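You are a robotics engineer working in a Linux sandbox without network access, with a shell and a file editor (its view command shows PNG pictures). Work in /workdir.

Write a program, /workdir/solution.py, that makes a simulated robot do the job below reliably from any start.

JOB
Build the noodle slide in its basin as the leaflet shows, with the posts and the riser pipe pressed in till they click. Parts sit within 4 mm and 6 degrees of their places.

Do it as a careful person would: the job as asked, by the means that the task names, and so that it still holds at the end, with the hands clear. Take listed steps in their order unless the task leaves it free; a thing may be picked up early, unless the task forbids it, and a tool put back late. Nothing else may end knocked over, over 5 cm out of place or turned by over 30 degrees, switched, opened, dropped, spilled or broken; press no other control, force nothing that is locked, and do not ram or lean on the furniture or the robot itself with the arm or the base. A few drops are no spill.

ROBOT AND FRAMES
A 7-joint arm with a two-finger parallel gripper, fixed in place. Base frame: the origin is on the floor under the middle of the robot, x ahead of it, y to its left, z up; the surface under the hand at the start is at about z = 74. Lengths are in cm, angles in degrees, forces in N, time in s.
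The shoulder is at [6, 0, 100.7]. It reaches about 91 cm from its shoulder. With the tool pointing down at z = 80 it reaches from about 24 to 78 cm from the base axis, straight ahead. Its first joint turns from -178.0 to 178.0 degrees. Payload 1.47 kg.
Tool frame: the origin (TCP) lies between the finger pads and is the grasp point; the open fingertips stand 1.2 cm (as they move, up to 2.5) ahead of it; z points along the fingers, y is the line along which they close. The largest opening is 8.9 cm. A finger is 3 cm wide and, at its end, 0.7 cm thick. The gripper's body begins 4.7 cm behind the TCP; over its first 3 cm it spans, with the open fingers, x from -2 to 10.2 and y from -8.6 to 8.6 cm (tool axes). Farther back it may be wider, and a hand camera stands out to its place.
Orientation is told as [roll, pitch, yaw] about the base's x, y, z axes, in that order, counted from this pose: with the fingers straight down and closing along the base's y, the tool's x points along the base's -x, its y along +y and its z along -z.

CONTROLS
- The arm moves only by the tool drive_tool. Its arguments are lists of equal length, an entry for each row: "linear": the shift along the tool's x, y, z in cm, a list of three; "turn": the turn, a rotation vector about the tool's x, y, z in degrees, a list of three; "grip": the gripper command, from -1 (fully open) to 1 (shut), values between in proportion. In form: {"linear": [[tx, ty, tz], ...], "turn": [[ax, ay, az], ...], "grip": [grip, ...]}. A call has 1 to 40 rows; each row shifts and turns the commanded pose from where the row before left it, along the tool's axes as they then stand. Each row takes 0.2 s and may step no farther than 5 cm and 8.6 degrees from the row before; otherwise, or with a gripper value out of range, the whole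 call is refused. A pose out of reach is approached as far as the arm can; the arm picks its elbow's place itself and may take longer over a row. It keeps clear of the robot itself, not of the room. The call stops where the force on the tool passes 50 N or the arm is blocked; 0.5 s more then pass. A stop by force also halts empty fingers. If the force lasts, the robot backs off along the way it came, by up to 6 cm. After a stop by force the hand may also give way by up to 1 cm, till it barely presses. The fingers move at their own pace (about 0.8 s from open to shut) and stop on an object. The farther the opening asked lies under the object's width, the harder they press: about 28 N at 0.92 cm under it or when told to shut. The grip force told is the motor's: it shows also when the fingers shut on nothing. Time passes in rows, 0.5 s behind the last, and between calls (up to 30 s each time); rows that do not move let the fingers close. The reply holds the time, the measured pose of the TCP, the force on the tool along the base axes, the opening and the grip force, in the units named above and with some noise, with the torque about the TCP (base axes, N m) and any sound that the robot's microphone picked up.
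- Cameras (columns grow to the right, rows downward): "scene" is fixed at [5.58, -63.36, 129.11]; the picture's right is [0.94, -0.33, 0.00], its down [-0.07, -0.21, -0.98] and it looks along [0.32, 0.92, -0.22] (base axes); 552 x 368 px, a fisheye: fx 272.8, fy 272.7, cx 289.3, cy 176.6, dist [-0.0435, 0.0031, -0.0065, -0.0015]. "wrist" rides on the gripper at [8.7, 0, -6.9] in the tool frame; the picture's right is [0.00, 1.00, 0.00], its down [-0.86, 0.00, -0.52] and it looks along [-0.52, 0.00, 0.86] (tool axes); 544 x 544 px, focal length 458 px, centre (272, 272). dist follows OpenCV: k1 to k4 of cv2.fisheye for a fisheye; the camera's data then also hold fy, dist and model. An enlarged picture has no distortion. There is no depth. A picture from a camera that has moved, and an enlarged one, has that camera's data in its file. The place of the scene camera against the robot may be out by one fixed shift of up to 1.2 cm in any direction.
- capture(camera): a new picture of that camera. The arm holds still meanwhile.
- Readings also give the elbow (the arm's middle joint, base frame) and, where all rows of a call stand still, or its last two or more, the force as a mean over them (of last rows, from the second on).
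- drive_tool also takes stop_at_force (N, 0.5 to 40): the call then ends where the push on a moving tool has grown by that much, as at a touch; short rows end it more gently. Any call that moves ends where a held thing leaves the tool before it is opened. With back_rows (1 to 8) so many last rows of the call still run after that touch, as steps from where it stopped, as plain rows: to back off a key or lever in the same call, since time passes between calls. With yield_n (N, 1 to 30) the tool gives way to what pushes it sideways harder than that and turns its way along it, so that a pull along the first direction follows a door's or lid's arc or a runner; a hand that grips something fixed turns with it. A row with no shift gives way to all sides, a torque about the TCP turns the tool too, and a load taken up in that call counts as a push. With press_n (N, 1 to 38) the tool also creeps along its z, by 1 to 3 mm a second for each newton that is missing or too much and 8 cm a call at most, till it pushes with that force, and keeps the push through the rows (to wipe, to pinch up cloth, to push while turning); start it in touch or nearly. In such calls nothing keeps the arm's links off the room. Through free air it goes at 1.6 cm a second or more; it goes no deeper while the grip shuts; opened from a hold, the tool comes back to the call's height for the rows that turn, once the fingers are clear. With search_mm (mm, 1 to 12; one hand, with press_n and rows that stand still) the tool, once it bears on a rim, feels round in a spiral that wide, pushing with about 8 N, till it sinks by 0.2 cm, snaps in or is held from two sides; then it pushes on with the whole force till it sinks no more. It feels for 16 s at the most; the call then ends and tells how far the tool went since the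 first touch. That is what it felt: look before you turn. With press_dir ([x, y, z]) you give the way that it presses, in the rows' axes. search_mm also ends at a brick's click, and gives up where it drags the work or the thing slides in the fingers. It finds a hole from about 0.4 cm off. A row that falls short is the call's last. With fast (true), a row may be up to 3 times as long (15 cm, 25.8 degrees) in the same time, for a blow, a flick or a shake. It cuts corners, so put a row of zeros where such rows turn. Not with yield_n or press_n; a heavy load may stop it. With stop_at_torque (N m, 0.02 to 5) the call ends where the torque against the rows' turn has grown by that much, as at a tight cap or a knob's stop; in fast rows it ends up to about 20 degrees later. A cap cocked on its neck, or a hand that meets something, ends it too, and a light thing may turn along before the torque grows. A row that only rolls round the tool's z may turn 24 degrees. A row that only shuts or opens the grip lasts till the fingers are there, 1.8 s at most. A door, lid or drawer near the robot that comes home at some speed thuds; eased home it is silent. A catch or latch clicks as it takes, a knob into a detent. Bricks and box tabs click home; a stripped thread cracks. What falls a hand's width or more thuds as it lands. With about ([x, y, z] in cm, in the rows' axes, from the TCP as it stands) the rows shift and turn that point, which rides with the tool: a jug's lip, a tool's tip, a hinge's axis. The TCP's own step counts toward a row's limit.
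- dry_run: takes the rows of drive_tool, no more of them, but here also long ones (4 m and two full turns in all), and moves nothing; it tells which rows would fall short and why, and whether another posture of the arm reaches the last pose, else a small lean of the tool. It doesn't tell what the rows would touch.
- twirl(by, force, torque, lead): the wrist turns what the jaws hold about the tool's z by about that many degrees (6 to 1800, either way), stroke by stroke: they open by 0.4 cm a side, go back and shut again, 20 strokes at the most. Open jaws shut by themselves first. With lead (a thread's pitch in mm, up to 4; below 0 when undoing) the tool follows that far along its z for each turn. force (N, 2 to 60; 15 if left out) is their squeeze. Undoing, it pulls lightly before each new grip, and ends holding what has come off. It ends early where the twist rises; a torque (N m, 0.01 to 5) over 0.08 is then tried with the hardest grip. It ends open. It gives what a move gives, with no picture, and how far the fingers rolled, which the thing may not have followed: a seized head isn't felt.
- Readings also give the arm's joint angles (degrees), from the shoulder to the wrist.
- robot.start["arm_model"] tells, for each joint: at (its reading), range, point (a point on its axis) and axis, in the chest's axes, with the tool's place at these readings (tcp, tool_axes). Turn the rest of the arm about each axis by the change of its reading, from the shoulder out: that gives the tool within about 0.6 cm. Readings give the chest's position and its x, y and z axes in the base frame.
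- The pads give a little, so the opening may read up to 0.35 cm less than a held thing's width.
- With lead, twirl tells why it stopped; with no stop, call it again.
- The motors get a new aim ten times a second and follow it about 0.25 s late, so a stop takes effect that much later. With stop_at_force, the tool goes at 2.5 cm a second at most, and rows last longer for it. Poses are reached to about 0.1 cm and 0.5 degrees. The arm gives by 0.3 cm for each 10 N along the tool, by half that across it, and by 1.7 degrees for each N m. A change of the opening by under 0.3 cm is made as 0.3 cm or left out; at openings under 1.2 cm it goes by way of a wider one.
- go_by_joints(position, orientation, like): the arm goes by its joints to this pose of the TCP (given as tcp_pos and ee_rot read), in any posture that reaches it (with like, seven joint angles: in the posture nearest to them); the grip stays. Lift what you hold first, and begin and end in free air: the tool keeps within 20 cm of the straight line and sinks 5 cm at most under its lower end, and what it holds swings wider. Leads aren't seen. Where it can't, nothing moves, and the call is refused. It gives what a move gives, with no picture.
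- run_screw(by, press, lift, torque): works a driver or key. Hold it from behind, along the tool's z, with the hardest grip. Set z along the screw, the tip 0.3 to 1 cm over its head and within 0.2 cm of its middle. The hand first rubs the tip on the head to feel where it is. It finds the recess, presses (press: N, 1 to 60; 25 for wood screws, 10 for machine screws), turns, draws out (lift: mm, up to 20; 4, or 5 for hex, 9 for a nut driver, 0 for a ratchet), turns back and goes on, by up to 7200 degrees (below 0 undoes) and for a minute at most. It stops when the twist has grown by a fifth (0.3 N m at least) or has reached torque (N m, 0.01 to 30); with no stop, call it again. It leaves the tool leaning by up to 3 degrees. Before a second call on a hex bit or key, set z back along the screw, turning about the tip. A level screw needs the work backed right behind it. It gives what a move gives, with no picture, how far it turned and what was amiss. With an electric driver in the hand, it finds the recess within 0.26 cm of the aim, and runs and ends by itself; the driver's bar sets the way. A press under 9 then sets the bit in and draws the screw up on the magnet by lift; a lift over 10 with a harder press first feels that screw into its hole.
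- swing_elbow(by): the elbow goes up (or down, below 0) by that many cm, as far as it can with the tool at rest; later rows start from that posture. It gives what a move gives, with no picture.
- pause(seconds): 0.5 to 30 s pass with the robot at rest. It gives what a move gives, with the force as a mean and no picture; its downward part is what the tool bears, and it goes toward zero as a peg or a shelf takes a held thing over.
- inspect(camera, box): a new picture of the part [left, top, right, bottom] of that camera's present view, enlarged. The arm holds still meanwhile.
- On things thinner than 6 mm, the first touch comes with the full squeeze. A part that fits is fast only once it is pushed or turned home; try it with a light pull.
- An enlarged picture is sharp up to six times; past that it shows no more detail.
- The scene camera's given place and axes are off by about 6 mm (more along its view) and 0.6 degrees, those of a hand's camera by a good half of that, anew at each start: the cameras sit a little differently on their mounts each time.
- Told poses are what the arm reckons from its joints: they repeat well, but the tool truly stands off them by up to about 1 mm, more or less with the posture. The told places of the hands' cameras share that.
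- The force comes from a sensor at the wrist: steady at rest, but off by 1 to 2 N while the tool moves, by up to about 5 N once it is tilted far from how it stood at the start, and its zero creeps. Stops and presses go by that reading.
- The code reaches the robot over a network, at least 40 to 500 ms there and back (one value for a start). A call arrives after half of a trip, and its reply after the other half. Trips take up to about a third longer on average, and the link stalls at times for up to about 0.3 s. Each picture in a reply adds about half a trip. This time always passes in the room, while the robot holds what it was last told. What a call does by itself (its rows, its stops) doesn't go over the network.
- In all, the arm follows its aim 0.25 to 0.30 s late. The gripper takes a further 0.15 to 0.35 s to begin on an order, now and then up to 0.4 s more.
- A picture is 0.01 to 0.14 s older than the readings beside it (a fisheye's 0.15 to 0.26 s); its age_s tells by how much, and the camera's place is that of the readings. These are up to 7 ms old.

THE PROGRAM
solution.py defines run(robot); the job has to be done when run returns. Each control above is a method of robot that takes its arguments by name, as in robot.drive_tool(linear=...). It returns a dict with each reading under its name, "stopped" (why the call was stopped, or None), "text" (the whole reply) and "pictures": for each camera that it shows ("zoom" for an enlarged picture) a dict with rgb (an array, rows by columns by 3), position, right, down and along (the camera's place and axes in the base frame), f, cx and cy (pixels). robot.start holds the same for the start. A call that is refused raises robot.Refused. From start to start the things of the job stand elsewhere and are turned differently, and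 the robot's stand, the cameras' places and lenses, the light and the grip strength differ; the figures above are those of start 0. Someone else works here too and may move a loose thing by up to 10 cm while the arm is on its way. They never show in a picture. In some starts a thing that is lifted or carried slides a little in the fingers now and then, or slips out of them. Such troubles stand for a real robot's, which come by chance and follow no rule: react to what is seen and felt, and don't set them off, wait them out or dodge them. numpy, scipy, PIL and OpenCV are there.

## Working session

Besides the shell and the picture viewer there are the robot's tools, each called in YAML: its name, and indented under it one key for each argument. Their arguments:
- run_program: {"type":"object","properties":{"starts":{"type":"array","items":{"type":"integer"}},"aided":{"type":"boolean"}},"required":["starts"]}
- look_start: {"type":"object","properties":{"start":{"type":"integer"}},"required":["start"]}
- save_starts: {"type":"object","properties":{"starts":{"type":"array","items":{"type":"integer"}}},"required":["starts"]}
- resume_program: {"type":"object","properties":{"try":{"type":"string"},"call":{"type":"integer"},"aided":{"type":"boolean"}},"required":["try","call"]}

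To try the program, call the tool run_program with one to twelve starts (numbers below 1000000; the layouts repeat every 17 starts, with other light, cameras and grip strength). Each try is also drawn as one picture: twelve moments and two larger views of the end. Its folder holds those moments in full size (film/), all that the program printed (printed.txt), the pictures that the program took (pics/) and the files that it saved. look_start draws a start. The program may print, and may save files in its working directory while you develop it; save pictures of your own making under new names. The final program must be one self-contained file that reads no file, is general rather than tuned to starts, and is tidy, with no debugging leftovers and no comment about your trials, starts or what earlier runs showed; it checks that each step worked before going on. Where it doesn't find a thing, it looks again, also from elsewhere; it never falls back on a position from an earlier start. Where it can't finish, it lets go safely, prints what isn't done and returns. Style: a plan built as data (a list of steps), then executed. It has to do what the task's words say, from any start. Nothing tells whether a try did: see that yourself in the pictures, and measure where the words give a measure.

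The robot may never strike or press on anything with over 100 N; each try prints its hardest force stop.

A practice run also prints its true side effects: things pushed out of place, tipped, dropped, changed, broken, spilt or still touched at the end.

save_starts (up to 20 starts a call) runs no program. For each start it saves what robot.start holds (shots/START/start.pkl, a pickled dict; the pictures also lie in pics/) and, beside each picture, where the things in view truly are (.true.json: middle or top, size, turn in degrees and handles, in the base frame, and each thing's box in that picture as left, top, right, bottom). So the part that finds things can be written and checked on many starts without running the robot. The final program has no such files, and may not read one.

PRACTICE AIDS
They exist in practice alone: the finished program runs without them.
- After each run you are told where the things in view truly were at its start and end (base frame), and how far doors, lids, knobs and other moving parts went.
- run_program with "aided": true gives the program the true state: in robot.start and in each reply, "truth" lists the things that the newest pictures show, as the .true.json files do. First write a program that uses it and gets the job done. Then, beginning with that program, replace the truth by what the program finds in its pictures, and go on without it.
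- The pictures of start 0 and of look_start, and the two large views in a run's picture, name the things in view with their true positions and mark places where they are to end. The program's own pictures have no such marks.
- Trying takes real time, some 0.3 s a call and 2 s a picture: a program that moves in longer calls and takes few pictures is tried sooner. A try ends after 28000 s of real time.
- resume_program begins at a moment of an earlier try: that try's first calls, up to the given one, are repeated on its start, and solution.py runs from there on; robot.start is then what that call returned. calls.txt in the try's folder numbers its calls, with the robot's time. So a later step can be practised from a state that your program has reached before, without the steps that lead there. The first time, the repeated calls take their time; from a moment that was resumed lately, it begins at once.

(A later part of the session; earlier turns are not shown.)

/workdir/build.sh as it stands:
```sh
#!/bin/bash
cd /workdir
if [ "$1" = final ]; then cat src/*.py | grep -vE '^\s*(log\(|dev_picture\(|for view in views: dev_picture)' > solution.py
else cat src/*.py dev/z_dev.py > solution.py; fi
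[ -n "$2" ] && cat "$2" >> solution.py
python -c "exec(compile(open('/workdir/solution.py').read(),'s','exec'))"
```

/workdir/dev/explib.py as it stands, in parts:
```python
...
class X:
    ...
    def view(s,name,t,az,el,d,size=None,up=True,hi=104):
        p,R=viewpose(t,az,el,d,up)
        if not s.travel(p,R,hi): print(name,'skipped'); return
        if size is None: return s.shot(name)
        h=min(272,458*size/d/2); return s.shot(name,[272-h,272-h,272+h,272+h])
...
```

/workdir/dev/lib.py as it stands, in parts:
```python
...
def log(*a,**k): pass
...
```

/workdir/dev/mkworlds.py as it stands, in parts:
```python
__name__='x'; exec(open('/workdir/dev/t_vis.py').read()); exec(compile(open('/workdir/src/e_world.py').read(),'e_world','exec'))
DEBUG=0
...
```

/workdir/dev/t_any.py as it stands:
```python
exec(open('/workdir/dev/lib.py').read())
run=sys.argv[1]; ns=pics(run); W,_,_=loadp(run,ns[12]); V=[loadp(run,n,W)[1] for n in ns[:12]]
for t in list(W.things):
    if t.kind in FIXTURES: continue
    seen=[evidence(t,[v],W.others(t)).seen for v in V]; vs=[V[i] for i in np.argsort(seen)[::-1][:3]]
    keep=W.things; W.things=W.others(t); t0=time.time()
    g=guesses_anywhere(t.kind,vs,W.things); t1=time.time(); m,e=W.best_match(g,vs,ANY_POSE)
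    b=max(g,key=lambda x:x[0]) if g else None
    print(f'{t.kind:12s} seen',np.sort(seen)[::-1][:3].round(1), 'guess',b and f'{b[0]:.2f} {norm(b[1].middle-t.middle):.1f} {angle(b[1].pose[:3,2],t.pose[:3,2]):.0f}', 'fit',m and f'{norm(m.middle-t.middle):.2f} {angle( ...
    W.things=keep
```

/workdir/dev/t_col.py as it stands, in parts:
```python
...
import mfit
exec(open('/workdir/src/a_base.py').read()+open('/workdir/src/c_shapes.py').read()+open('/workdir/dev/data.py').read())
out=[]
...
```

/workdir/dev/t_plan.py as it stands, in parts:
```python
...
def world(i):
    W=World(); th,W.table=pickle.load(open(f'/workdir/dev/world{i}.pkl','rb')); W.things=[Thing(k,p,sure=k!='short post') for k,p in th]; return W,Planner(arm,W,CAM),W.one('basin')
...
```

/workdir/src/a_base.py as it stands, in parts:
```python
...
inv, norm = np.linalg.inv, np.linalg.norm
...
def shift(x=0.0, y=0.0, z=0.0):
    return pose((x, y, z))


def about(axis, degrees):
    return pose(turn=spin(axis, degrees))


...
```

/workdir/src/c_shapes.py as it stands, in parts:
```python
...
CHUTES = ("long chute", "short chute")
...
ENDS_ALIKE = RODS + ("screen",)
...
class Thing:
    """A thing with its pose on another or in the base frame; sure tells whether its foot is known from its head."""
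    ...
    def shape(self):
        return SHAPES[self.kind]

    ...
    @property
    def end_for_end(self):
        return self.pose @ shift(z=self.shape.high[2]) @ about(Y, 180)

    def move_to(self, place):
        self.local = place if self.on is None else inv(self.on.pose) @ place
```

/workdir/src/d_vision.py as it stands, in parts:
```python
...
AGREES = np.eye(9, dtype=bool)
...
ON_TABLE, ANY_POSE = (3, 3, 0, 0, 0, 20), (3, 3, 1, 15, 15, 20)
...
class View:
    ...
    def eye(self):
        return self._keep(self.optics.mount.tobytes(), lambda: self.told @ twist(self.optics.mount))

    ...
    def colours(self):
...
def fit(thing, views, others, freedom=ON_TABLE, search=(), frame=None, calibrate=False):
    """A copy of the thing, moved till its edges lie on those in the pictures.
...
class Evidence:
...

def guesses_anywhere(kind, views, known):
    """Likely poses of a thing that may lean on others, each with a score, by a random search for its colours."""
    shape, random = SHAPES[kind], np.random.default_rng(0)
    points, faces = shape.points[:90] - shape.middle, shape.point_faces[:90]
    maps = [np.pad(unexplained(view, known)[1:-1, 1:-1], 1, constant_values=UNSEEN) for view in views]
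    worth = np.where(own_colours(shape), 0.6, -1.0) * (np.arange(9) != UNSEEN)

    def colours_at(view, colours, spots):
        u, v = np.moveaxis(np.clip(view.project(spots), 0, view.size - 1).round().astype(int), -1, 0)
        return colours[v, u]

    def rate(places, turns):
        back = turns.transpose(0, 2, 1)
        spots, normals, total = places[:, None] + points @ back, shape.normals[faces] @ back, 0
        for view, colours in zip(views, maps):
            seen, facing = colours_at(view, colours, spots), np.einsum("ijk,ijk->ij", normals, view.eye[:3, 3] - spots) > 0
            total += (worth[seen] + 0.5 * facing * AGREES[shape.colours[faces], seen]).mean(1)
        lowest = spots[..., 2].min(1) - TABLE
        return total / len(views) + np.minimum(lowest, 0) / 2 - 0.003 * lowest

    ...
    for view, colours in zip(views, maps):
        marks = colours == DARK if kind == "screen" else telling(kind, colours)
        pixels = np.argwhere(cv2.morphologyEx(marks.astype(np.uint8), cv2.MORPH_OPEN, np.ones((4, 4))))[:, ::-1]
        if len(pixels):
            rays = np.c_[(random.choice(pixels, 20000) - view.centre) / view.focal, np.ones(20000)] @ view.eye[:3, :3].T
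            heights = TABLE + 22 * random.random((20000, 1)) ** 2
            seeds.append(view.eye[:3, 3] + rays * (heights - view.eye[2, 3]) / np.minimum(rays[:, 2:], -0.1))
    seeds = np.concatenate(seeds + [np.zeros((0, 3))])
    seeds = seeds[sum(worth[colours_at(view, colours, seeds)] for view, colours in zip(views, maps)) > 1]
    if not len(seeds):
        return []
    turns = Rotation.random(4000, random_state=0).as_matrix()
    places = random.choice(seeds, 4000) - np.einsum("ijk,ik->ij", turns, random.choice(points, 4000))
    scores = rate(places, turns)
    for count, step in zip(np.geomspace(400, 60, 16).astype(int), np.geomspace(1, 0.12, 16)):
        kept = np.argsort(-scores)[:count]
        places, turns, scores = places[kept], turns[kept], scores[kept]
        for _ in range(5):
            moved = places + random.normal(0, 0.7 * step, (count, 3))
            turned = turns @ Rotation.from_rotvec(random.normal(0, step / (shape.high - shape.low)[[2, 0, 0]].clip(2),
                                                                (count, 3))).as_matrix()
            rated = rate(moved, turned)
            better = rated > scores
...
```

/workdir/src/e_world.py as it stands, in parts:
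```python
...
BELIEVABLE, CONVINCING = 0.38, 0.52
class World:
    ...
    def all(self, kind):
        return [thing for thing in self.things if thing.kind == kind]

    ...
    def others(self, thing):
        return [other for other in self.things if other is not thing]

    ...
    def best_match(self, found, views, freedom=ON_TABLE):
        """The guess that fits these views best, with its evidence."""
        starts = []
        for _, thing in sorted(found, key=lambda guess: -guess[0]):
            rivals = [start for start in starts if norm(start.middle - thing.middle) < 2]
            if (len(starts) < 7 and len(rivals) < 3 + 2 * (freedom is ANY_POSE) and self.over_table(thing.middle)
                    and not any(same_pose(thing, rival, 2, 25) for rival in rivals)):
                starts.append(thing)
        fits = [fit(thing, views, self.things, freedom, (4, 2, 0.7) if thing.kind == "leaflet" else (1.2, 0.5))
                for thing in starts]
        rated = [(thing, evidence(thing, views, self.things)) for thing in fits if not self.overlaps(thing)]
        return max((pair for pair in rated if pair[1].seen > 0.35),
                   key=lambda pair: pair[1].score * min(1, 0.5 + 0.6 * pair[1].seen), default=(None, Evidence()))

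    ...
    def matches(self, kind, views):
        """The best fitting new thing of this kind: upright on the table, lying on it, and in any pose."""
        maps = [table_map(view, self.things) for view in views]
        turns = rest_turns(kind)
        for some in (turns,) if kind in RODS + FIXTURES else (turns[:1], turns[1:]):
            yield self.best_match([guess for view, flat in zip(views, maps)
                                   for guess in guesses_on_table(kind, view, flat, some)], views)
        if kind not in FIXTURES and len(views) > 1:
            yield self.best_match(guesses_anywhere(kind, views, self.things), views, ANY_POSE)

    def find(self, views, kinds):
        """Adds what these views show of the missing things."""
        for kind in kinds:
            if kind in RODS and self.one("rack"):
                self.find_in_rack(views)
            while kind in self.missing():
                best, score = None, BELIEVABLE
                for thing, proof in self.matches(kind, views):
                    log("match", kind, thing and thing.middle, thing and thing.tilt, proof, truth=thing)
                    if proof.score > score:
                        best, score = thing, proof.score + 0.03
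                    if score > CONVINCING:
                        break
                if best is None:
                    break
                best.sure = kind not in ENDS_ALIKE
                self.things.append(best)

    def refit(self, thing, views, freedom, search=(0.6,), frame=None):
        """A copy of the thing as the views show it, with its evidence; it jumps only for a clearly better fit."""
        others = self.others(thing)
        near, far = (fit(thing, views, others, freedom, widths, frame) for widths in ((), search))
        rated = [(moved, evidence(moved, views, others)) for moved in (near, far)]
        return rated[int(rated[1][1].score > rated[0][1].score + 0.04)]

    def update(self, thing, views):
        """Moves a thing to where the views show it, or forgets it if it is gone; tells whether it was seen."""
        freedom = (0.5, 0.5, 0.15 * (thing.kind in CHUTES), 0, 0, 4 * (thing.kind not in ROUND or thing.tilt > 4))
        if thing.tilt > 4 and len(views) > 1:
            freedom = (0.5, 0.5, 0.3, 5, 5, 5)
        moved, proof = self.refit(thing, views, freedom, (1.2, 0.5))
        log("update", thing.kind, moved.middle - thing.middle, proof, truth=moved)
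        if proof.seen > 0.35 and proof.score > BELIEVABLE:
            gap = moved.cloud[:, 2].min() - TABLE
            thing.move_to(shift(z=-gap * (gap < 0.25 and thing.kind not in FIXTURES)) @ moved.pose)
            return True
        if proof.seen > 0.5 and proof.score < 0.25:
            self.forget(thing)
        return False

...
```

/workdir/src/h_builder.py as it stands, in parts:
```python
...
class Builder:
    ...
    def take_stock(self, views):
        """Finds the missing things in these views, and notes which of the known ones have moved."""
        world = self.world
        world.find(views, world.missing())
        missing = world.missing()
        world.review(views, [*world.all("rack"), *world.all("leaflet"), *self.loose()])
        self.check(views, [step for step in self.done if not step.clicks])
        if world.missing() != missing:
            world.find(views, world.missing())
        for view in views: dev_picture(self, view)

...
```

```bash
cd /workdir && python - <<'E'
def sub(f,a,b,n=1):
    s=open(f).read(); assert s.count(a)>=1,(f,a); open(f,'w').write(s.replace(a,b) if n==0 else s.replace(a,b,n))
f='src/d_vision.py'
sub(f,'''            seen, facing = colours_at(view, colours, spots), np.einsum("ijk,ijk->ij", normals, view.eye[:3, 3] - spots) > 0
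            total += (worth[seen] + 0.5 * facing * AGREES[shape.colours[faces], seen]).mean(1)
''','''            toward = view.eye[:3, 3] - places
            facing = np.einsum("ijk,ik->ij", normals, toward / norm(toward, axis=1)[:, None])
            inside = colours_at(view, colours, spots)
            outside = colours_at(view, colours, spots + 0.7 * outward @ back)
            total += (worth[inside] + 0.5 * (facing > 0) * AGREES[shape.colours[faces], inside]
                      - (worth[outside] > 0) * (worth[inside] > 0)).mean(1)
''')
sub(f,'''    maps = [np.pad(''','''    outward = points / shape.points.var(0)
    outward /= norm(outward, axis=1)[:, None]
    maps = [np.pad(''')
sub(f,'def guesses_anywhere(kind, views, known):','def guesses_anywhere(kind, views, known, table):')
sub(f,'''for view, colours in zip(views, maps)) > 1]
''','''for view, colours in zip(views, maps)) > 1]
    seeds = seeds[((seeds[:, :2] > table[0]) & (seeds[:, :2] < table[1])).all(1)]
''')
sub(f,'np.geomspace(400, 60, 16)','np.geomspace(600, 120, 16)')
f='src/e_world.py'
sub(f,'guesses_anywhere(kind, views, self.things)','guesses_anywhere(kind, views, self.things, self.table)')
sub(f,'''        starts = []
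        for _, thing''','''        starts, most = [], 16 if freedom is ANY_POSE else 3
        for _, thing''')
sub(f,'''len(starts) < 7 and len(rivals) < 3 + 2 * (freedom is ANY_POSE) and''','''len(starts) < most + 4 and len(rivals) < most and''')
sub(f,'''    def find(self, views, kinds):
        """Adds what these views show of the missing things."""
''','''    def find(self, views, kinds, enough=CONVINCING):
        """Adds what these views show of the missing things; a match with enough of a score is not tried further."""
''')
sub(f,'if score > CONVINCING:','if score > enough:')
sub('src/h_builder.py','''        world.find(views, world.missing())
        missing =''','''        world.find(views, world.missing(), np.inf)
        missing =''')
sub('src/h_builder.py','''            world.find(views, world.missing())
        for view''','''            world.find(views, world.missing(), np.inf)
        for view''')
sub('dev/t_any.py','vs,W.things); t1','vs,W.things,W.table); t1')
E
export OMP_NUM_THREADS=1; (python dev/t_any.py 012_start0 > /tmp/a.txt 2>&1 &  python dev/t_any.py 012_start2 > /tmp/b.txt 2>&1; wait); cat /tmp/a.txt /tmp/b.txt
```

```text
long chute   seen [1.  0.6 0.4] guess -0.02 9.4 99 fit 0.90 29 score 0.82 vs 0.90 0.8+2.4s
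long chute   seen [1.  1.  0.9] guess 0.00 1.1 14 fit 0.12 8 score 0.83 vs 0.85 0.8+3.0s
short chute  seen [1. 1. 0.] guess 0.04 1.0 21 fit 0.06 0 score 0.91 vs 0.90 0.9+2.0s
strainer     seen [1. 1. 1.] guess 0.23 2.3 142 fit 0.05 1 score 0.87 vs 0.85 0.9+2.6s
pump         seen [1.  1.  0.3] guess 0.19 0.5 7 fit 0.03 0 score 0.88 vs 0.87 0.8+0.9s
spout        seen [1. 1. 1.] guess 0.33 0.2 5 fit 0.16 0 score 0.80 vs 0.75 0.8+1.9s
dish         seen [1. 1. 1.] guess 0.25 0.4 13 fit 0.04 1 score 0.79 vs 0.79 0.7+1.4s
dish         seen [1.  1.  0.8] guess 0.27 0.6 11 fit 0.03 2 score 0.70 vs 0.69 0.7+1.2s
dish         seen [1.  1.  0.2] guess 0.17 1.3 164 fit 0.04 0 score 0.68 vs 0.66 0.7+1.1s
screen       seen [1.  0.6 0. ] guess 0.18 1.1 155 fit 0.77 173 score 0.70 vs 0.78 0.7+1.6s
riser        seen [1. 0. 0.] guess 0.09 15.8 162 fit 19.35 160 score 0.04 vs 0.74 0.7+1.6s
tall post    seen [1. 0. 0.] guess None fit None 0.1+0.0s
tall post    seen [1.  0.6 0.2] guess 0.37 1.4 2 fit 0.43 1 score 0.87 vs 0.86 0.7+0.7s
medium post  seen [1.  0.8 0. ] guess 0.37 0.6 4 fit 0.04 180 score 0.88 vs 0.89 0.8+0.3s
medium post  seen [1.  1.  0.9] guess 0.38 0.3 4 fit 0.12 180 score 0.79 vs 0.75 0.8+0.6s
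short post   seen [1.  0.8 0.5] guess 0.27 2.1 112 fit 0.01 180 score 0.86 vs 0.86 0.8+1.0s
short post   seen [1.  1.  0.4] guess 0.32 2.2 115 fit 0.04 174 score 0.78 vs 0.78 0.8+0.6s
long chute   seen [1.  1.  0.7] guess 0.01 21.1 134 fit 0.81 18 score 0.59 vs 0.92 0.7+3.1s
long chute   seen [1. 1. 1.] guess 0.00 14.5 75 fit 12.23 53 score 0.09 vs 0.80 0.8+3.2s
short chute  seen [1.  0.8 0.4] guess 0.03 0.8 7 fit 0.21 0 score 0.85 vs 0.77 0.7+2.4s
strainer     seen [1. 1. 1.] guess 0.23 3.0 138 fit 0.32 7 score 0.81 vs 0.82 0.8+2.3s
pump         seen [1. 1. 0.] guess 0.17 1.2 30 fit 0.07 1 score 0.87 vs 0.88 0.8+1.5s
spout        seen [1. 0. 0.] guess None fit None 0.1+0.0s
dish         seen [1.  1.  0.9] guess 0.31 0.6 16 fit 0.10 1 score 0.73 vs 0.72 0.7+1.3s
dish         seen [1. 1. 0.] guess 0.21 0.7 17 fit 0.05 1 score 0.71 vs 0.68 0.7+1.0s
dish         seen [1.  1.  0.8] guess 0.15 0.6 177 fit 0.21 3 score 0.61 vs 0.56 0.7+1.2s
screen       seen [1. 1. 0.] guess 0.16 0.3 7 fit 0.32 5 score 0.65 vs 0.72 0.7+1.9s
riser        seen [1.  1.  0.6] guess 0.11 41.5 45 fit 0.08 180 score 0.61 vs 0.61 0.7+1.3s
tall post    seen [1.  1.  0.6] guess 0.39 0.4 2 fit 0.18 0 score 0.78 vs 0.75 0.7+0.8s
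tall post    seen [1.  1.  0.9] guess 0.38 0.4 178 fit 0.07 0 score 0.76 vs 0.74 0.7+1.4s
medium post  seen [1.  1.  0.9] guess 0.45 0.3 2 fit 0.07 0 score 0.80 vs 0.80 0.8+0.4s
medium post  seen [1. 1. 1.] guess 0.45 0.6 6 fit 0.11 1 score 0.78 vs 0.76 0.8+0.3s
short post   seen [1. 1. 1.] guess 0.24 0.2 2 fit 0.08 179 score 0.82 vs 0.80 0.8+0.7s
short post   seen [1.  1.  0.1] guess 0.18 0.5 4 fit 0.22 4 score 0.75 vs 0.75 0.8+0.6s
```

```bash
cd /workdir && python - <<'E'
def sub(f,a,b,n=1):
    s=open(f).read(); assert s.count(a)>=1,(f,a); open(f,'w').write(s.replace(a,b) if n==0 else s.replace(a,b,n))
f='src/d_vision.py'
sub(f,'- (worth[outside] > 0) * (worth[inside] > 0)).mean(1)','- 0.45 * (worth[outside] > 0) * (worth[inside] > 0)).mean(1)')
f='src/c_shapes.py'
sub(f,'''    def end_for_end(self):
''','''    def end_for_end(self):
        """The pose with the ends swapped, in which the thing looks much the same."""
        if self.kind in CHUTES:
            pipe = shift(z=self.shape.high[2] - 0.07 * self.shape.high[0]) @ about(Y, 4)
            return self.pose @ pipe @ about(Z, 180) @ inv(pipe)
''')
f='src/e_world.py'
sub(f,'''            yield self.best_match(guesses_anywhere(kind, views, self.things, self.table), views, ANY_POSE)
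''','''            thing, _ = self.best_match(guesses_anywhere(kind, views, self.things, self.table), views, ANY_POSE)
            if thing:
                yield self.best_match([(1, thing), (0, Thing(kind, thing.end_for_end))], views, ANY_POSE)
''')
sub(f,'''        log("update", thing.kind''','''        if freedom[3] and thing.kind not in ENDS_ALIKE:
            rival = self.refit(thing, views, freedom, (1.2, 0.5), start=moved.end_for_end)
            moved, proof = rival if rival[1].score > proof.score else (moved, proof)
        log("update", thing.kind''')
sub(f,'search=(0.6,), frame=None):','search=(0.6,), frame=None, start=None):')
sub(f,'''        others = self.others(thing)
        near, far = (fit(thing, views''','''        others, guess = self.others(thing), thing if start is None else Thing(thing.kind, start)
        near, far = (fit(guess, views''')
sub('dev/t_any.py','m,e=W.best_match(g,vs,ANY_POSE)','m,e=W.best_match(g,vs,ANY_POSE); m,e=W.best_match([(1,m),(0,Thing(m.kind,m.end_for_end))],vs,ANY_POSE) if m else (m,e)')
E
export OMP_NUM_THREADS=1; (python dev/t_any.py 012_start0 > /tmp/a.txt 2>&1 &  python dev/t_any.py 012_start2 > /tmp/b.txt 2>&1; wait); cat /tmp/a.txt /tmp/b.txt | grep -v post; ./build.sh
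```

```text
long chute   seen [1.  0.6 0.4] guess 0.25 1.2 41 fit 0.02 0 score 0.90 vs 0.90 0.8+3.2s
long chute   seen [1.  1.  0.9] guess 0.37 0.6 8 fit 0.12 0 score 0.90 vs 0.85 0.9+3.4s
short chute  seen [1. 1. 0.] guess 0.28 0.8 14 fit 0.06 0 score 0.91 vs 0.90 0.8+2.3s
strainer     seen [1. 1. 1.] guess 0.53 0.2 4 fit 0.05 1 score 0.87 vs 0.85 0.9+3.0s
pump         seen [1.  1.  0.3] guess 0.38 0.2 2 fit 0.03 0 score 0.88 vs 0.87 0.8+1.1s
spout        seen [1. 1. 1.] guess 0.51 0.3 3 fit 0.16 0 score 0.79 vs 0.75 0.9+2.2s
dish         seen [1. 1. 1.] guess 0.47 0.3 1 fit 0.04 1 score 0.80 vs 0.79 0.8+1.9s
dish         seen [1.  1.  0.8] guess 0.42 0.9 43 fit 0.03 2 score 0.68 vs 0.69 0.8+1.3s
dish         seen [1.  1.  0.2] guess 0.32 0.7 74 fit 0.03 0 score 0.67 vs 0.66 0.8+1.4s
screen       seen [1.  0.6 0. ] guess 0.30 1.6 94 fit 0.45 8 score 0.69 vs 0.78 0.8+1.4s
riser        seen [1. 0. 0.] guess 0.08 17.3 162 fit 23.70 33 score 0.04 vs 0.74 0.8+1.7s
long chute   seen [1.  1.  0.7] guess 0.40 0.4 9 fit 0.02 0 score 0.92 vs 0.92 0.8+3.7s
long chute   seen [1. 1. 1.] guess 0.33 1.1 6 fit 0.06 0 score 0.82 vs 0.80 0.9+3.5s
short chute  seen [1.  0.8 0.4] guess 0.36 1.2 21 fit 0.21 0 score 0.85 vs 0.77 0.8+3.0s
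strainer     seen [1. 1. 1.] guess 0.56 2.3 153 fit 0.10 2 score 0.85 vs 0.82 0.9+2.7s
pump         seen [1. 1. 0.] guess 0.32 0.9 29 fit 0.06 0 score 0.86 vs 0.88 0.8+1.1s
spout        seen [1. 0. 0.] guess None fit None 0.1+0.0s
dish         seen [1.  1.  0.9] guess 0.48 0.4 17 fit 0.12 1 score 0.74 vs 0.72 0.8+1.6s
dish         seen [1. 1. 0.] guess 0.35 0.5 18 fit 0.08 1 score 0.71 vs 0.68 0.8+1.1s
dish         seen [1.  1.  0.8] guess 0.39 0.3 12 fit 0.21 3 score 0.62 vs 0.56 0.8+1.4s
screen       seen [1. 1. 0.] guess 0.33 1.1 143 fit 0.08 180 score 0.73 vs 0.72 0.7+1.5s
riser        seen [1.  1.  0.6] guess 0.37 39.3 36 fit None 0.8+0.0s
```

run_program:
  starts: [0,1,2,3]
  aided: true

```text
start 0: the program ran to its end; ended at 960 s after 438 calls; force stops 0; side effects: none; picture: runs/014_start0/film.png
truly, at the start (base frame, cm): noodle basin middle [47.8, -0.1, 76.1], turned -171.0 degrees; long chute middle [34.0, 54.3, 76.7], turned -98.0 degrees; short chute middle [69.4, 38.0, 76.5], turned 26.0 degrees; long chute middle [60.2, 52.2, 76.7], turned 1.0 degrees; relish dish middle [33.9, 36.3, 75.6], turned 174.0 degrees; relish dish middle [59.3, 24.9, 75.6], turned 68.0 degrees; relish dish middle [41.6, 32.2, 75.6], turned 61.0 degrees; pump screen middle [34.5, -40.8, 75.8], turned 75.0 degrees; water pump middle [47.1, -32.5, 77.6], turned 145.0 degrees; pump spout middle [39.9, 21.0, 75.8], turned -73.0 degrees; noodle strainer middle [42.8, -22.4, 76.2], turned -85.0 degrees; short post middle [33.9, -24.9, 75.0], turned -165.0 degrees; short post middle [33.3, -32.5, 75.0], turned -41.0 degrees; medium post middle [60.7, -35.5, 80.0], turned -77.0 degrees; medium post middle [63.1, -22.2, 80.0], turned -77.0 degrees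; tall post middle [64.2, -27.1, 82.3], turned -77.0 degrees
truly, at the end (base frame, cm): noodle basin middle [47.2, -0.9, 76.1], turned -170.0 degrees; long chute middle [42.7, 5.3, 81.8], turned 10.0 degrees; short chute middle [35.9, -5.0, 86.7], turned 100.0 degrees; long chute middle [48.7, -7.8, 91.3], turned -170.0 degrees; relish dish middle [46.0, -1.1, 79.2], turned 81.0 degrees; relish dish middle [51.1, -0.2, 79.2], turned 70.0 degrees; relish dish middle [41.0, -2.0, 79.2], turned 28.0 degrees; pump screen middle [61.8, -5.4, 76.6], turned 125.0 degrees; water pump middle [61.8, -5.4, 78.4], turned 168.0 degrees; pump spout middle [59.9, -5.7, 97.0], turned -170.0 degrees; noodle strainer middle [57.1, 7.1, 77.0], turned -161.0 degrees; short post middle [48.1, 6.3, 77.6], turned -154.0 degrees; short post middle [37.2, 4.4, 77.6], turned 88.0 degrees; medium post middle [36.5, -8.5, 80.1], turned 37.0 degrees; medium post middle [35.3, -1.8, 80.1], turned 152.0 degrees; tall post middle [54.1, -6.8, 82.3], turned -43.0 degrees
The noodle slide is built.

start 1: the program ran to its end; ended at 1079 s after 481 calls; force stops 0; side effects: none; picture: runs/014_start1/film.png
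truly, at the start (base frame, cm): noodle basin middle [41.7, 5.0, 76.1], turned -90.0 degrees; long chute middle [65.2, 28.8, 76.7], turned 1.0 degrees; short chute middle [30.4, 49.8, 76.5], turned 150.0 degrees; long chute middle [46.6, 38.0, 76.7], turned -172.0 degrees; relish dish middle [29.7, 31.7, 75.6], turned 68.0 degrees; relish dish middle [48.6, 29.8, 75.6], turned 166.0 degrees; relish dish middle [23.0, 6.0, 75.6], turned -141.0 degrees; pump screen middle [28.1, -38.4, 75.8], turned -121.0 degrees; water pump middle [25.0, -27.1, 77.6], turned -9.0 degrees; pump spout middle [57.7, 55.4, 75.8], turned -51.0 degrees; noodle strainer middle [38.6, -25.8, 76.2], turned -90.0 degrees; short post middle [31.2, -17.1, 75.0], turned 54.0 degrees; short post middle [26.6, -10.0, 75.0], turned -38.0 degrees; medium post middle [54.9, -35.8, 80.0], turned -65.0 degrees; medium post middle [54.3, -22.3, 80.0], turned -65.0 degrees; tall post middle [56.4, -26.8, 82.3], turned -65.0 degrees
truly, at the end (base frame, cm): noodle basin middle [41.5, 4.9, 76.1], turned -91.0 degrees; long chute middle [34.4, 1.7, 81.8], turned 89.0 degrees; short chute middle [43.5, -6.9, 86.7], turned 179.0 degrees; long chute middle [48.5, 5.2, 91.3], turned -90.0 degrees; relish dish middle [41.6, 9.0, 79.2], turned -22.0 degrees; relish dish middle [41.5, -1.5, 79.2], turned 150.0 degrees; pump screen middle [48.6, 18.3, 76.6], turned -34.0 degrees; water pump middle [48.6, 18.3, 78.4], turned 53.0 degrees; pump spout middle [57.7, 55.4, 75.8], turned -51.0 degrees; noodle strainer middle [35.5, 16.3, 77.0], turned 42.0 degrees; medium post middle [46.8, -6.9, 80.1], turned 66.0 degrees; medium post middle [40.0, -6.9, 80.1], turned -179.0 degrees; tall post middle [48.4, -0.4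, 82.3], turned 22.0 degrees; tall post middle [48.6, 10.6, 82.3], turned -93.0 degrees; riser pipe middle [48.6, 18.3, 88.7], turned 4.0 degrees
Trying again: the pump is not where it was.
Trying again: there is no clear way.
Trying again: there is no clear way.
Trying again: there is no clear way.
Trying again: there is no clear way.
Trying again: there is no clear way.
Trying again: there is no clear way.
Trying again: there is no clear way.
Trying again: there is no clear way.
Trying again: there is no clear way.
Trying again: there is no clear way.
Trying again: there is no clear way.
Trying again: there is no clear way.
Trying again: there is no clear way.
Trying again: there is no clear way.
Stopping: too many attempts.
Not done: step 11 (spout)

start 2: the program ran to its end; ended at 875 s after 432 calls; force stops 0; side effects: none; picture: runs/014_start2/film.png
truly, at the start (base frame, cm): noodle basin middle [47.1, 16.8, 76.1], turned -88.0 degrees; long chute middle [44.2, 39.1, 76.7], turned -180.0 degrees; short chute middle [67.9, 55.4, 76.5], turned -178.0 degrees; long chute middle [53.6, 47.0, 76.7], turned -178.0 degrees; relish dish middle [45.9, 54.5, 75.6], turned -57.0 degrees; relish dish middle [56.2, 65.5, 75.6], turned -2.0 degrees; relish dish middle [29.5, 30.0, 75.6], turned -98.0 degrees; pump screen middle [32.0, -13.7, 75.8], turned 32.0 degrees; water pump middle [36.9, -35.3, 77.6], turned -66.0 degrees; pump spout middle [38.3, 68.5, 75.8], turned -39.0 degrees; noodle strainer middle [43.9, -9.5, 76.2], turned -80.0 degrees; short post middle [43.4, -18.7, 75.0], turned 82.0 degrees; short post middle [70.9, -9.7, 75.0], turned 165.0 degrees; medium post middle [53.6, -18.2, 80.0], turned -90.0 degrees; medium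 post middle [58.8, -5.7, 80.0], turned -90.0 degrees; tall post middle [58.8, -10.7, 82.3], turned -90.0 degrees
truly, at the end (base frame, cm): noodle basin middle [47.1, 16.8, 76.1], turned -88.0 degrees; long chute middle [44.2, 39.1, 76.7], turned -180.0 degrees; short chute middle [49.6, 5.0, 86.7], turned -178.0 degrees; long chute middle [40.3, 13.3, 81.8], turned 92.0 degrees; relish dish middle [47.0, 20.8, 79.2], turned -178.0 degrees; relish dish middle [47.4, 10.4, 79.2], turned 67.0 degrees; relish dish middle [47.3, 15.5, 79.2], turned -17.0 degrees; pump screen middle [53.7, 30.5, 76.6], turned 25.0 degrees; water pump middle [53.7, 30.5, 78.4], turned 41.0 degrees; pump spout middle [38.3, 68.5, 75.8], turned -39.0 degrees; noodle strainer middle [40.6, 27.8, 77.0], turned 101.0 degrees; short post middle [40.1, 18.7, 77.6], turned 80.0 degrees; medium post middle [53.0, 5.1, 80.1], turned -112.0 degrees; medium post middle [46.2, 4.9, 80.1], turned -178.0 degrees; tall post middle [54.3, 11.8, 82.3], turned -23.0 degrees; tall post middle [53.9, 22.8, 82.3], turned -92.0 degrees
Trying again: the hand was held up on its way.
Trying again: the hand was held up on its way.
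Trying again: the hand was held up on its way.
Trying again: the hand was held up on its way.
Trying again: the hand was held up on its way.
Trying again: the hand was held up on its way.
Trying again: the hand was held up on its way.
Trying again: the hand was held up on its way.
Trying again: the hand was held up on its way.
Trying again: the hand was held up on its way.
Trying again: the hand was held up on its way.
Trying again: the hand was held up on its way.
Trying again: the hand was held up on its way.
Trying again: the hand was held up on its way.
Stopping: too many attempts.
Not done: step 10 (long chute), step 11 (spout)

start 3: the program ran to its end; ended at 725 s after 327 calls; force stops 0; side effects: none; picture: runs/014_start3/film.png
truly, at the start (base frame, cm): noodle basin middle [47.7, 11.6, 76.1], turned -91.0 degrees; long chute middle [50.2, 35.7, 76.7], turned -180.0 degrees; short chute middle [50.0, 50.6, 76.5], turned 178.0 degrees; long chute middle [49.8, 43.8, 76.7], turned 179.0 degrees; relish dish middle [35.5, 62.0, 75.6], turned 72.0 degrees; relish dish middle [30.0, 54.8, 75.6], turned 99.0 degrees; relish dish middle [27.2, 45.3, 75.6], turned 42.0 degrees; pump screen middle [41.0, -26.7, 75.8], turned -165.0 degrees; water pump middle [31.3, -12.4, 77.6], turned 163.0 degrees; pump spout middle [56.9, 60.0, 75.8], turned -129.0 degrees; noodle strainer middle [41.8, -17.2, 76.2], turned -91.0 degrees; short post middle [64.4, -37.2, 75.0], turned -157.0 degrees; short post middle [78.4, -11.0, 75.0], turned -141.0 degrees; medium post middle [52.9, -24.4, 80.0], turned -85.0 degrees; medium post middle [57.0, -11.5, 80.0], turned -85.0 degrees; tall post middle [57.4, -16.5, 82.3], turned -85.0 degrees
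truly, at the end (base frame, cm): noodle basin middle [47.7, 11.6, 76.1], turned -91.0 degrees; long chute middle [50.2, 35.7, 76.7], turned -180.0 degrees; short chute middle [50.0, 50.6, 76.5], turned 178.0 degrees; long chute middle [49.8, 43.8, 76.7], turned 179.0 degrees; relish dish middle [47.8, 15.7, 79.2], turned -19.0 degrees; relish dish middle [47.8, 10.4, 79.2], turned 115.0 degrees; relish dish middle [47.7, 5.2, 79.2], turned 97.0 degrees; pump screen middle [55.0, 24.9, 76.6], turned -104.0 degrees; water pump middle [55.0, 25.0, 78.4], turned -149.0 degrees; pump spout middle [56.9, 60.0, 75.8], turned -129.0 degrees; noodle strainer middle [41.8, 22.9, 77.0], turned 64.0 degrees; short post middle [40.8, 13.9, 77.5], turned 143.0 degrees; short post middle [78.4, -11.0, 75.0], turned -141.0 degrees; medium post middle [52.9, -24.4, 80.0], turned -85.0 degrees; medium post middle [57.0, -11.5, 80.0], turned -85.0 degrees; tall post middle [57.5, -16.5, 82.3], turned -86.0 degrees
Trying again: the dish is not where it was.
Trying again: the hand was held up on its way.
Trying again: the hand was held up on its way.
Trying again: there is no way to take the short post.
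Trying again: there is no way to take the short post.
Trying again: there is no way to take the short post.
Trying again: there is no way to take the short post.
Trying again: there is no way to take the short post.
Trying again: there is no way to take the short post.
Stopping: too many attempts.
Not done: step 5 (short post), step 6 (medium post), step 6 (medium post), step 7 (riser), step 7 (tall post), step 7 (tall post), step 8 (long chute), step 9 (short chute), step 10 (long chute), step 11 (spout)
```

```bash
cd /workdir; ls; wc -l src/*.py; tail -60 runs/014_start1/log.txt | cut -c1-260
```

```text
build.sh
dev
pics
runs
shots
solution.py
src
start0
   71 src/a_base.py
   61 src/b_arm.py
  205 src/c_shapes.py
  442 src/d_vision.py
  174 src/e_world.py
  347 src/f_planner.py
   90 src/g_hand.py
  419 src/h_builder.py
   41 src/i_plan.py
   12 src/j_run.py
 1862 total
#373 848s basin (0.03 0.03 0.13) [s0.4 c0.99 e0.78 k1.00] TRUE-EST (-0.05 -0.01 0.03) tilt 0 dyaw -0.3
#373 848s held (-0.08 0.07 0.05 0.17 0.01 0.09) [s1.0 c0.97 e0.84 k0.86] TRUE-EST (-0.01 -0.03 0.13) tilt 0
#375 852s basin (0.01 0.02 0.02) [s0.3 c1.00 e0.76 k1.00] TRUE-EST (-0.07 0 0.03) tilt 0 dyaw -0.3
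#375 852s held (-0.02 0.02 0.03 -0.13 0.11 -0.02) [s1.0 c0.97 e0.80 k0.88] TRUE-EST (-0.12 0.05 0.12) tilt 0
#379 862s lowered (0.04 -0.01 0.13) F: [0.1, -0.7, 0.1] | w: 1.99 | stopped in row 26: touch
#380 864s pressed 88.82 F: [-8.3, 0.5, 27.2] | mean force: [-7.84, 0.29, 23.57] | w: 1.99 | heard: snap
#385 875s update long chute (0.1 0.04 0.01) [s1.0 c0.99 e0.89 k0.99] TRUE-EST (-0.12 -0.01 -0.05) tilt 0 dyaw 0.0
#385 875s STEP long chute 3.21 4.80 0 goal
#387 884s elbow (-3.3 43.7 42.7 84.4 -31.4 64.2 -135.8)
#388 886s elbow now (7.5 38.6 26.7 85.3 -18.8 60.6 -142.6)
#390 888s update long chute (0.01 0.04 -0.07) [s1.0 c0.99 e0.73 k0.82] TRUE-EST (-0.12 -0.05 0.03) tilt 0 dyaw 0.1
#392 893s gripped long chute 4.80 F: [0.1, -0.4, -0.3] | mean force: [0.15, -0.38, -0.32] | w: 4.76
#396 908s held (0.2 0.02 0.06 -0.1 -0.03 -0.07) [s0.8 c0.99 e0.73 k0.79] TRUE-EST (-0.05 0.07 0.05) tilt 0 dyaw -0.3
#398 910s held (0 -0.01 0 0.11 -0.04 0.04) [s0.8 c1.00 e0.70 k0.74] TRUE-EST (0.04 0.15 0.11) tilt 1 dyaw -0.3
#402 918s lowered (0.03 -0.03 0.01) F: [0.1, -0.5, -0.2] | w: 4.76 | stopped in row 19: touch
#405 922s check long chute (-0.04 0.11 0.05 -0.18 -0.05 -0.13) [s1.0 c0.99 e0.23 k0.72] [s1.0 c1.00 e0.82 k0.90] TRUE-EST (-0.13 0.1 0.06) tilt 0 dyaw -0.3
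#406 932s elbow (34.1 24.7 45.8 93.1 -18.4 70.5 -67.1)
#407 934s elbow now (39.7 22.5 38.3 93.3 -14.6 69.6 -69.5)
#408 934s update short chute (-0.1 -0.02 -0.02) [s1.0 c0.98 e0.81 k0.96] TRUE-EST (-0.11 0.06 -0.04) tilt 0 dyaw -0.2
#408 934s update long chute (-0.17 0.18 0.1) [s0.9 c0.89 e0.76 k0.98] TRUE-EST (-0.01 -0.14 -0.14) tilt 0 dyaw -0.2
#408 934s STEP short chute 2.08 4.80 0 goal
#411 944s update short chute (-0.01 -0.05 -0.08) [s1.0 c0.98 e0.77 k0.91] TRUE-EST (-0.09 0.11 0.03) tilt 0 dyaw -0.2
#414 950s gripped short chute 4.80 F: [0.6, -0.4, -0.5] | mean force: [0.42, -0.37, -0.33] | w: 4.76
#416 958s elbow (34.4 -13.5 -42.7 135.3 -11 55 -0.6)
#417 959s elbow now (34.4 -13.6 -42.6 135.2 -11 55.1 -0.5)
#418 959s basin (-0.02 0.01 -0.1) [s0.1 c0.95 e0.65 k1.00] TRUE-EST (-0.08 -0.02 0.03) tilt 0 dyaw -0.2
#418 959s held (0 0.07 0.1 -0.01 -0.05 0.06) [s0.9 c0.95 e0.76 k0.80] TRUE-EST (-0.14 0.05 0.06) tilt 0 dyaw -0.3
#420 961s basin (0.01 -0.01 0.11) [s0.1 c1.00 e0.66 k1.00] TRUE-EST (-0.07 -0.01 0.03) tilt 0 dyaw -0.4
#420 961s held (0 -0.01 0.03 0 0.12 -0.02) [s0.9 c0.96 e0.76 k0.79] TRUE-EST (-0.13 0.09 0.17) tilt 0 dyaw -0.3
#422 968s lowered (-0.02 -0.07 0.01) F: [0.5, -0.5, -0.1] | w: 4.76 | stopped in row 19: touch
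#425 972s check short chute (-0.02 -0.03 0.01 -0.55 0.1 -0.03) [s1.0 c0.99 e0.80 k0.80] [s1.0 c0.98 e0.82 k0.79] TRUE-EST (-0.12 0.01 0.15) tilt 0 dyaw -0.4
#427 977s update long chute (0.13 -0.1 -0.05) [s1.0 c0.97 e0.88 k0.86] TRUE-EST (-0.14 -0.03 0.02) tilt 0 dyaw -0.3
#427 977s STEP long chute 1.92 4.80 0 goal
#430 983s update long chute (-0.05 -0.04 -0.12) [s1.0 c0.98 e0.83 k0.79] TRUE-EST (-0.09 0.01 0.08) tilt 0 dyaw -0.3
#434 991s gripped long chute 4.80 F: [0.3, -0.5, 0.1] | mean force: [0.41, -0.54, -0.07] | w: 4.76
#436 997s elbow (56 -10.4 -40.5 117.2 -7.2 71.1 -71.1)
#437 998s elbow now (56 -10.5 -40.4 117.2 -7.2 71.1 -71)
#438 998s held (-0.01 0 0.12 0.07 -0.08 -0.49) [s0.8 c0.98 e0.73 k0.76] TRUE-EST (-0.06 -0.03 0.11) tilt 0 dyaw 0.3
#440 1002s held (0.02 -0.03 -0.04 0.06 0.03 0) [s0.8 c0.99 e0.74 k0.58] TRUE-EST (-0.11 -0.03 0.12) tilt 0 dyaw -0.2
#444 1011s lowered (0.01 0.08 0.05) F: [0.1, -0.9, 0.1] | w: 4.76 | stopped in row 18: touch
#447 1014s check long chute (-0.03 0.06 0.03 0.28 -0.08 0.19) [s1.0 c1.00 e0.55 k0.75] [s1.0 c1.00 e0.82 k0.75] TRUE-EST (-0.07 -0.02 0.06) tilt 0 dyaw 0.6
#448 1020s elbow (57.5 62.8 -29.9 37 26.2 69.5 1.4)
#449 1021s elbow now (57.4 62.8 -29.9 37 26.2 69.5 1.3)
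#450 1021s update spout (0.04 -0.08 0) [s1.0 c0.95 e0.62 k0.79] TRUE-EST (-0.12 -0.04 0) tilt 0 dyaw 1.1
#450 1021s STEP spout 6.24 6.25 15 goal
#451 1023s TROUBLE there is no clear way F: [0.3, -0.9, -0.4] | mean force: [0.23, -0.74, -0.47] | w: 8.7
#453 1028s TROUBLE there is no clear way F: [-0.1, -0.8, -0.4] | w: 8.7
#455 1031s TROUBLE there is no clear way F: [0.1, -0.8, -0.3] | w: 8.7 | out of reach, approached as far as the arm can: row 2 (row 2: the arm is stretched; short by 1.1 cm and 0.0 degrees)
#457 1035s TROUBLE there is no clear way F: [0.2, -0.9, -0.5] | w: 8.7 | out of reach, approached as far as the arm can: row 3 (row 3: the arm is stretched; short by 1.1 cm and 0.0 degrees)
#459 1039s TROUBLE there is no clear way F: [0.2, -0.9, -0.6] | w: 8.7 | out of reach, approached as far as the arm can: row 2 (row 2: the arm is stretched; short by 0.6 cm and 0.0 degrees)
#461 1042s TROUBLE there is no clear way F: [0.4, -0.7, -0.6] | w: 8.7 | out of reach, approached as far as the arm can: row 2 (row 2: the arm is stretched; short by 0.7 cm and 0.0 degrees)
#463 1046s TROUBLE there is no clear way F: [0.4, -1.0, -0.7] | w: 8.7 | out of reach, approached as far as the arm can: row 2 (row 2: the arm is stretched; short by 0.7 cm and 0.0 degrees)
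#465 1050s TROUBLE there is no clear way F: [-0.1, -0.7, -0.6] | w: 8.7 | out of reach, approached as far as the arm can: row 2 (row 2: the arm is stretched; short by 0.6 cm and 0.0 degrees)
#467 1054s TROUBLE there is no clear way F: [0.0, -1.0, -0.3] | w: 8.7 | out of reach, approached as far as the arm can: row 2 (row 2: the arm is stretched; short by 0.7 cm and 0.0 degrees)
#469 1057s TROUBLE there is no clear way F: [0.1, -0.8, -0.8] | w: 8.7 | out of reach, approached as far as the arm can: row 2 (row 2: the arm is stretched; short by 0.4 cm and 0.0 degrees)
#471 1061s TROUBLE there is no clear way F: [0.2, -0.9, -0.5] | w: 8.7 | out of reach, approached as far as the arm can: row 3 (row 3: the arm is stretched; short by 1.1 cm and 0.0 degrees)
#473 1064s TROUBLE there is no clear way F: [0.3, -1.0, -0.6] | w: 8.7 | out of reach, approached as far as the arm can: row 2 (row 2: the arm is stretched; short by 0.7 cm and 0.0 degrees)
#475 1068s TROUBLE there is no clear way F: [0.4, -1.1, -0.6] | w: 8.7 | out of reach, approached as far as the arm can: row 2 (row 2: the arm is stretched; short by 0.5 cm and 0.0 degrees)
#477 1072s TROUBLE there is no clear way F: [0.2, -0.9, -0.9] | w: 8.7 | out of reach, approached as far as the arm can: row 2 (row 2: the arm is stretched; short by 0.8 cm and 0.0 degrees)
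#481 1079s END 1392 cpu 140
```

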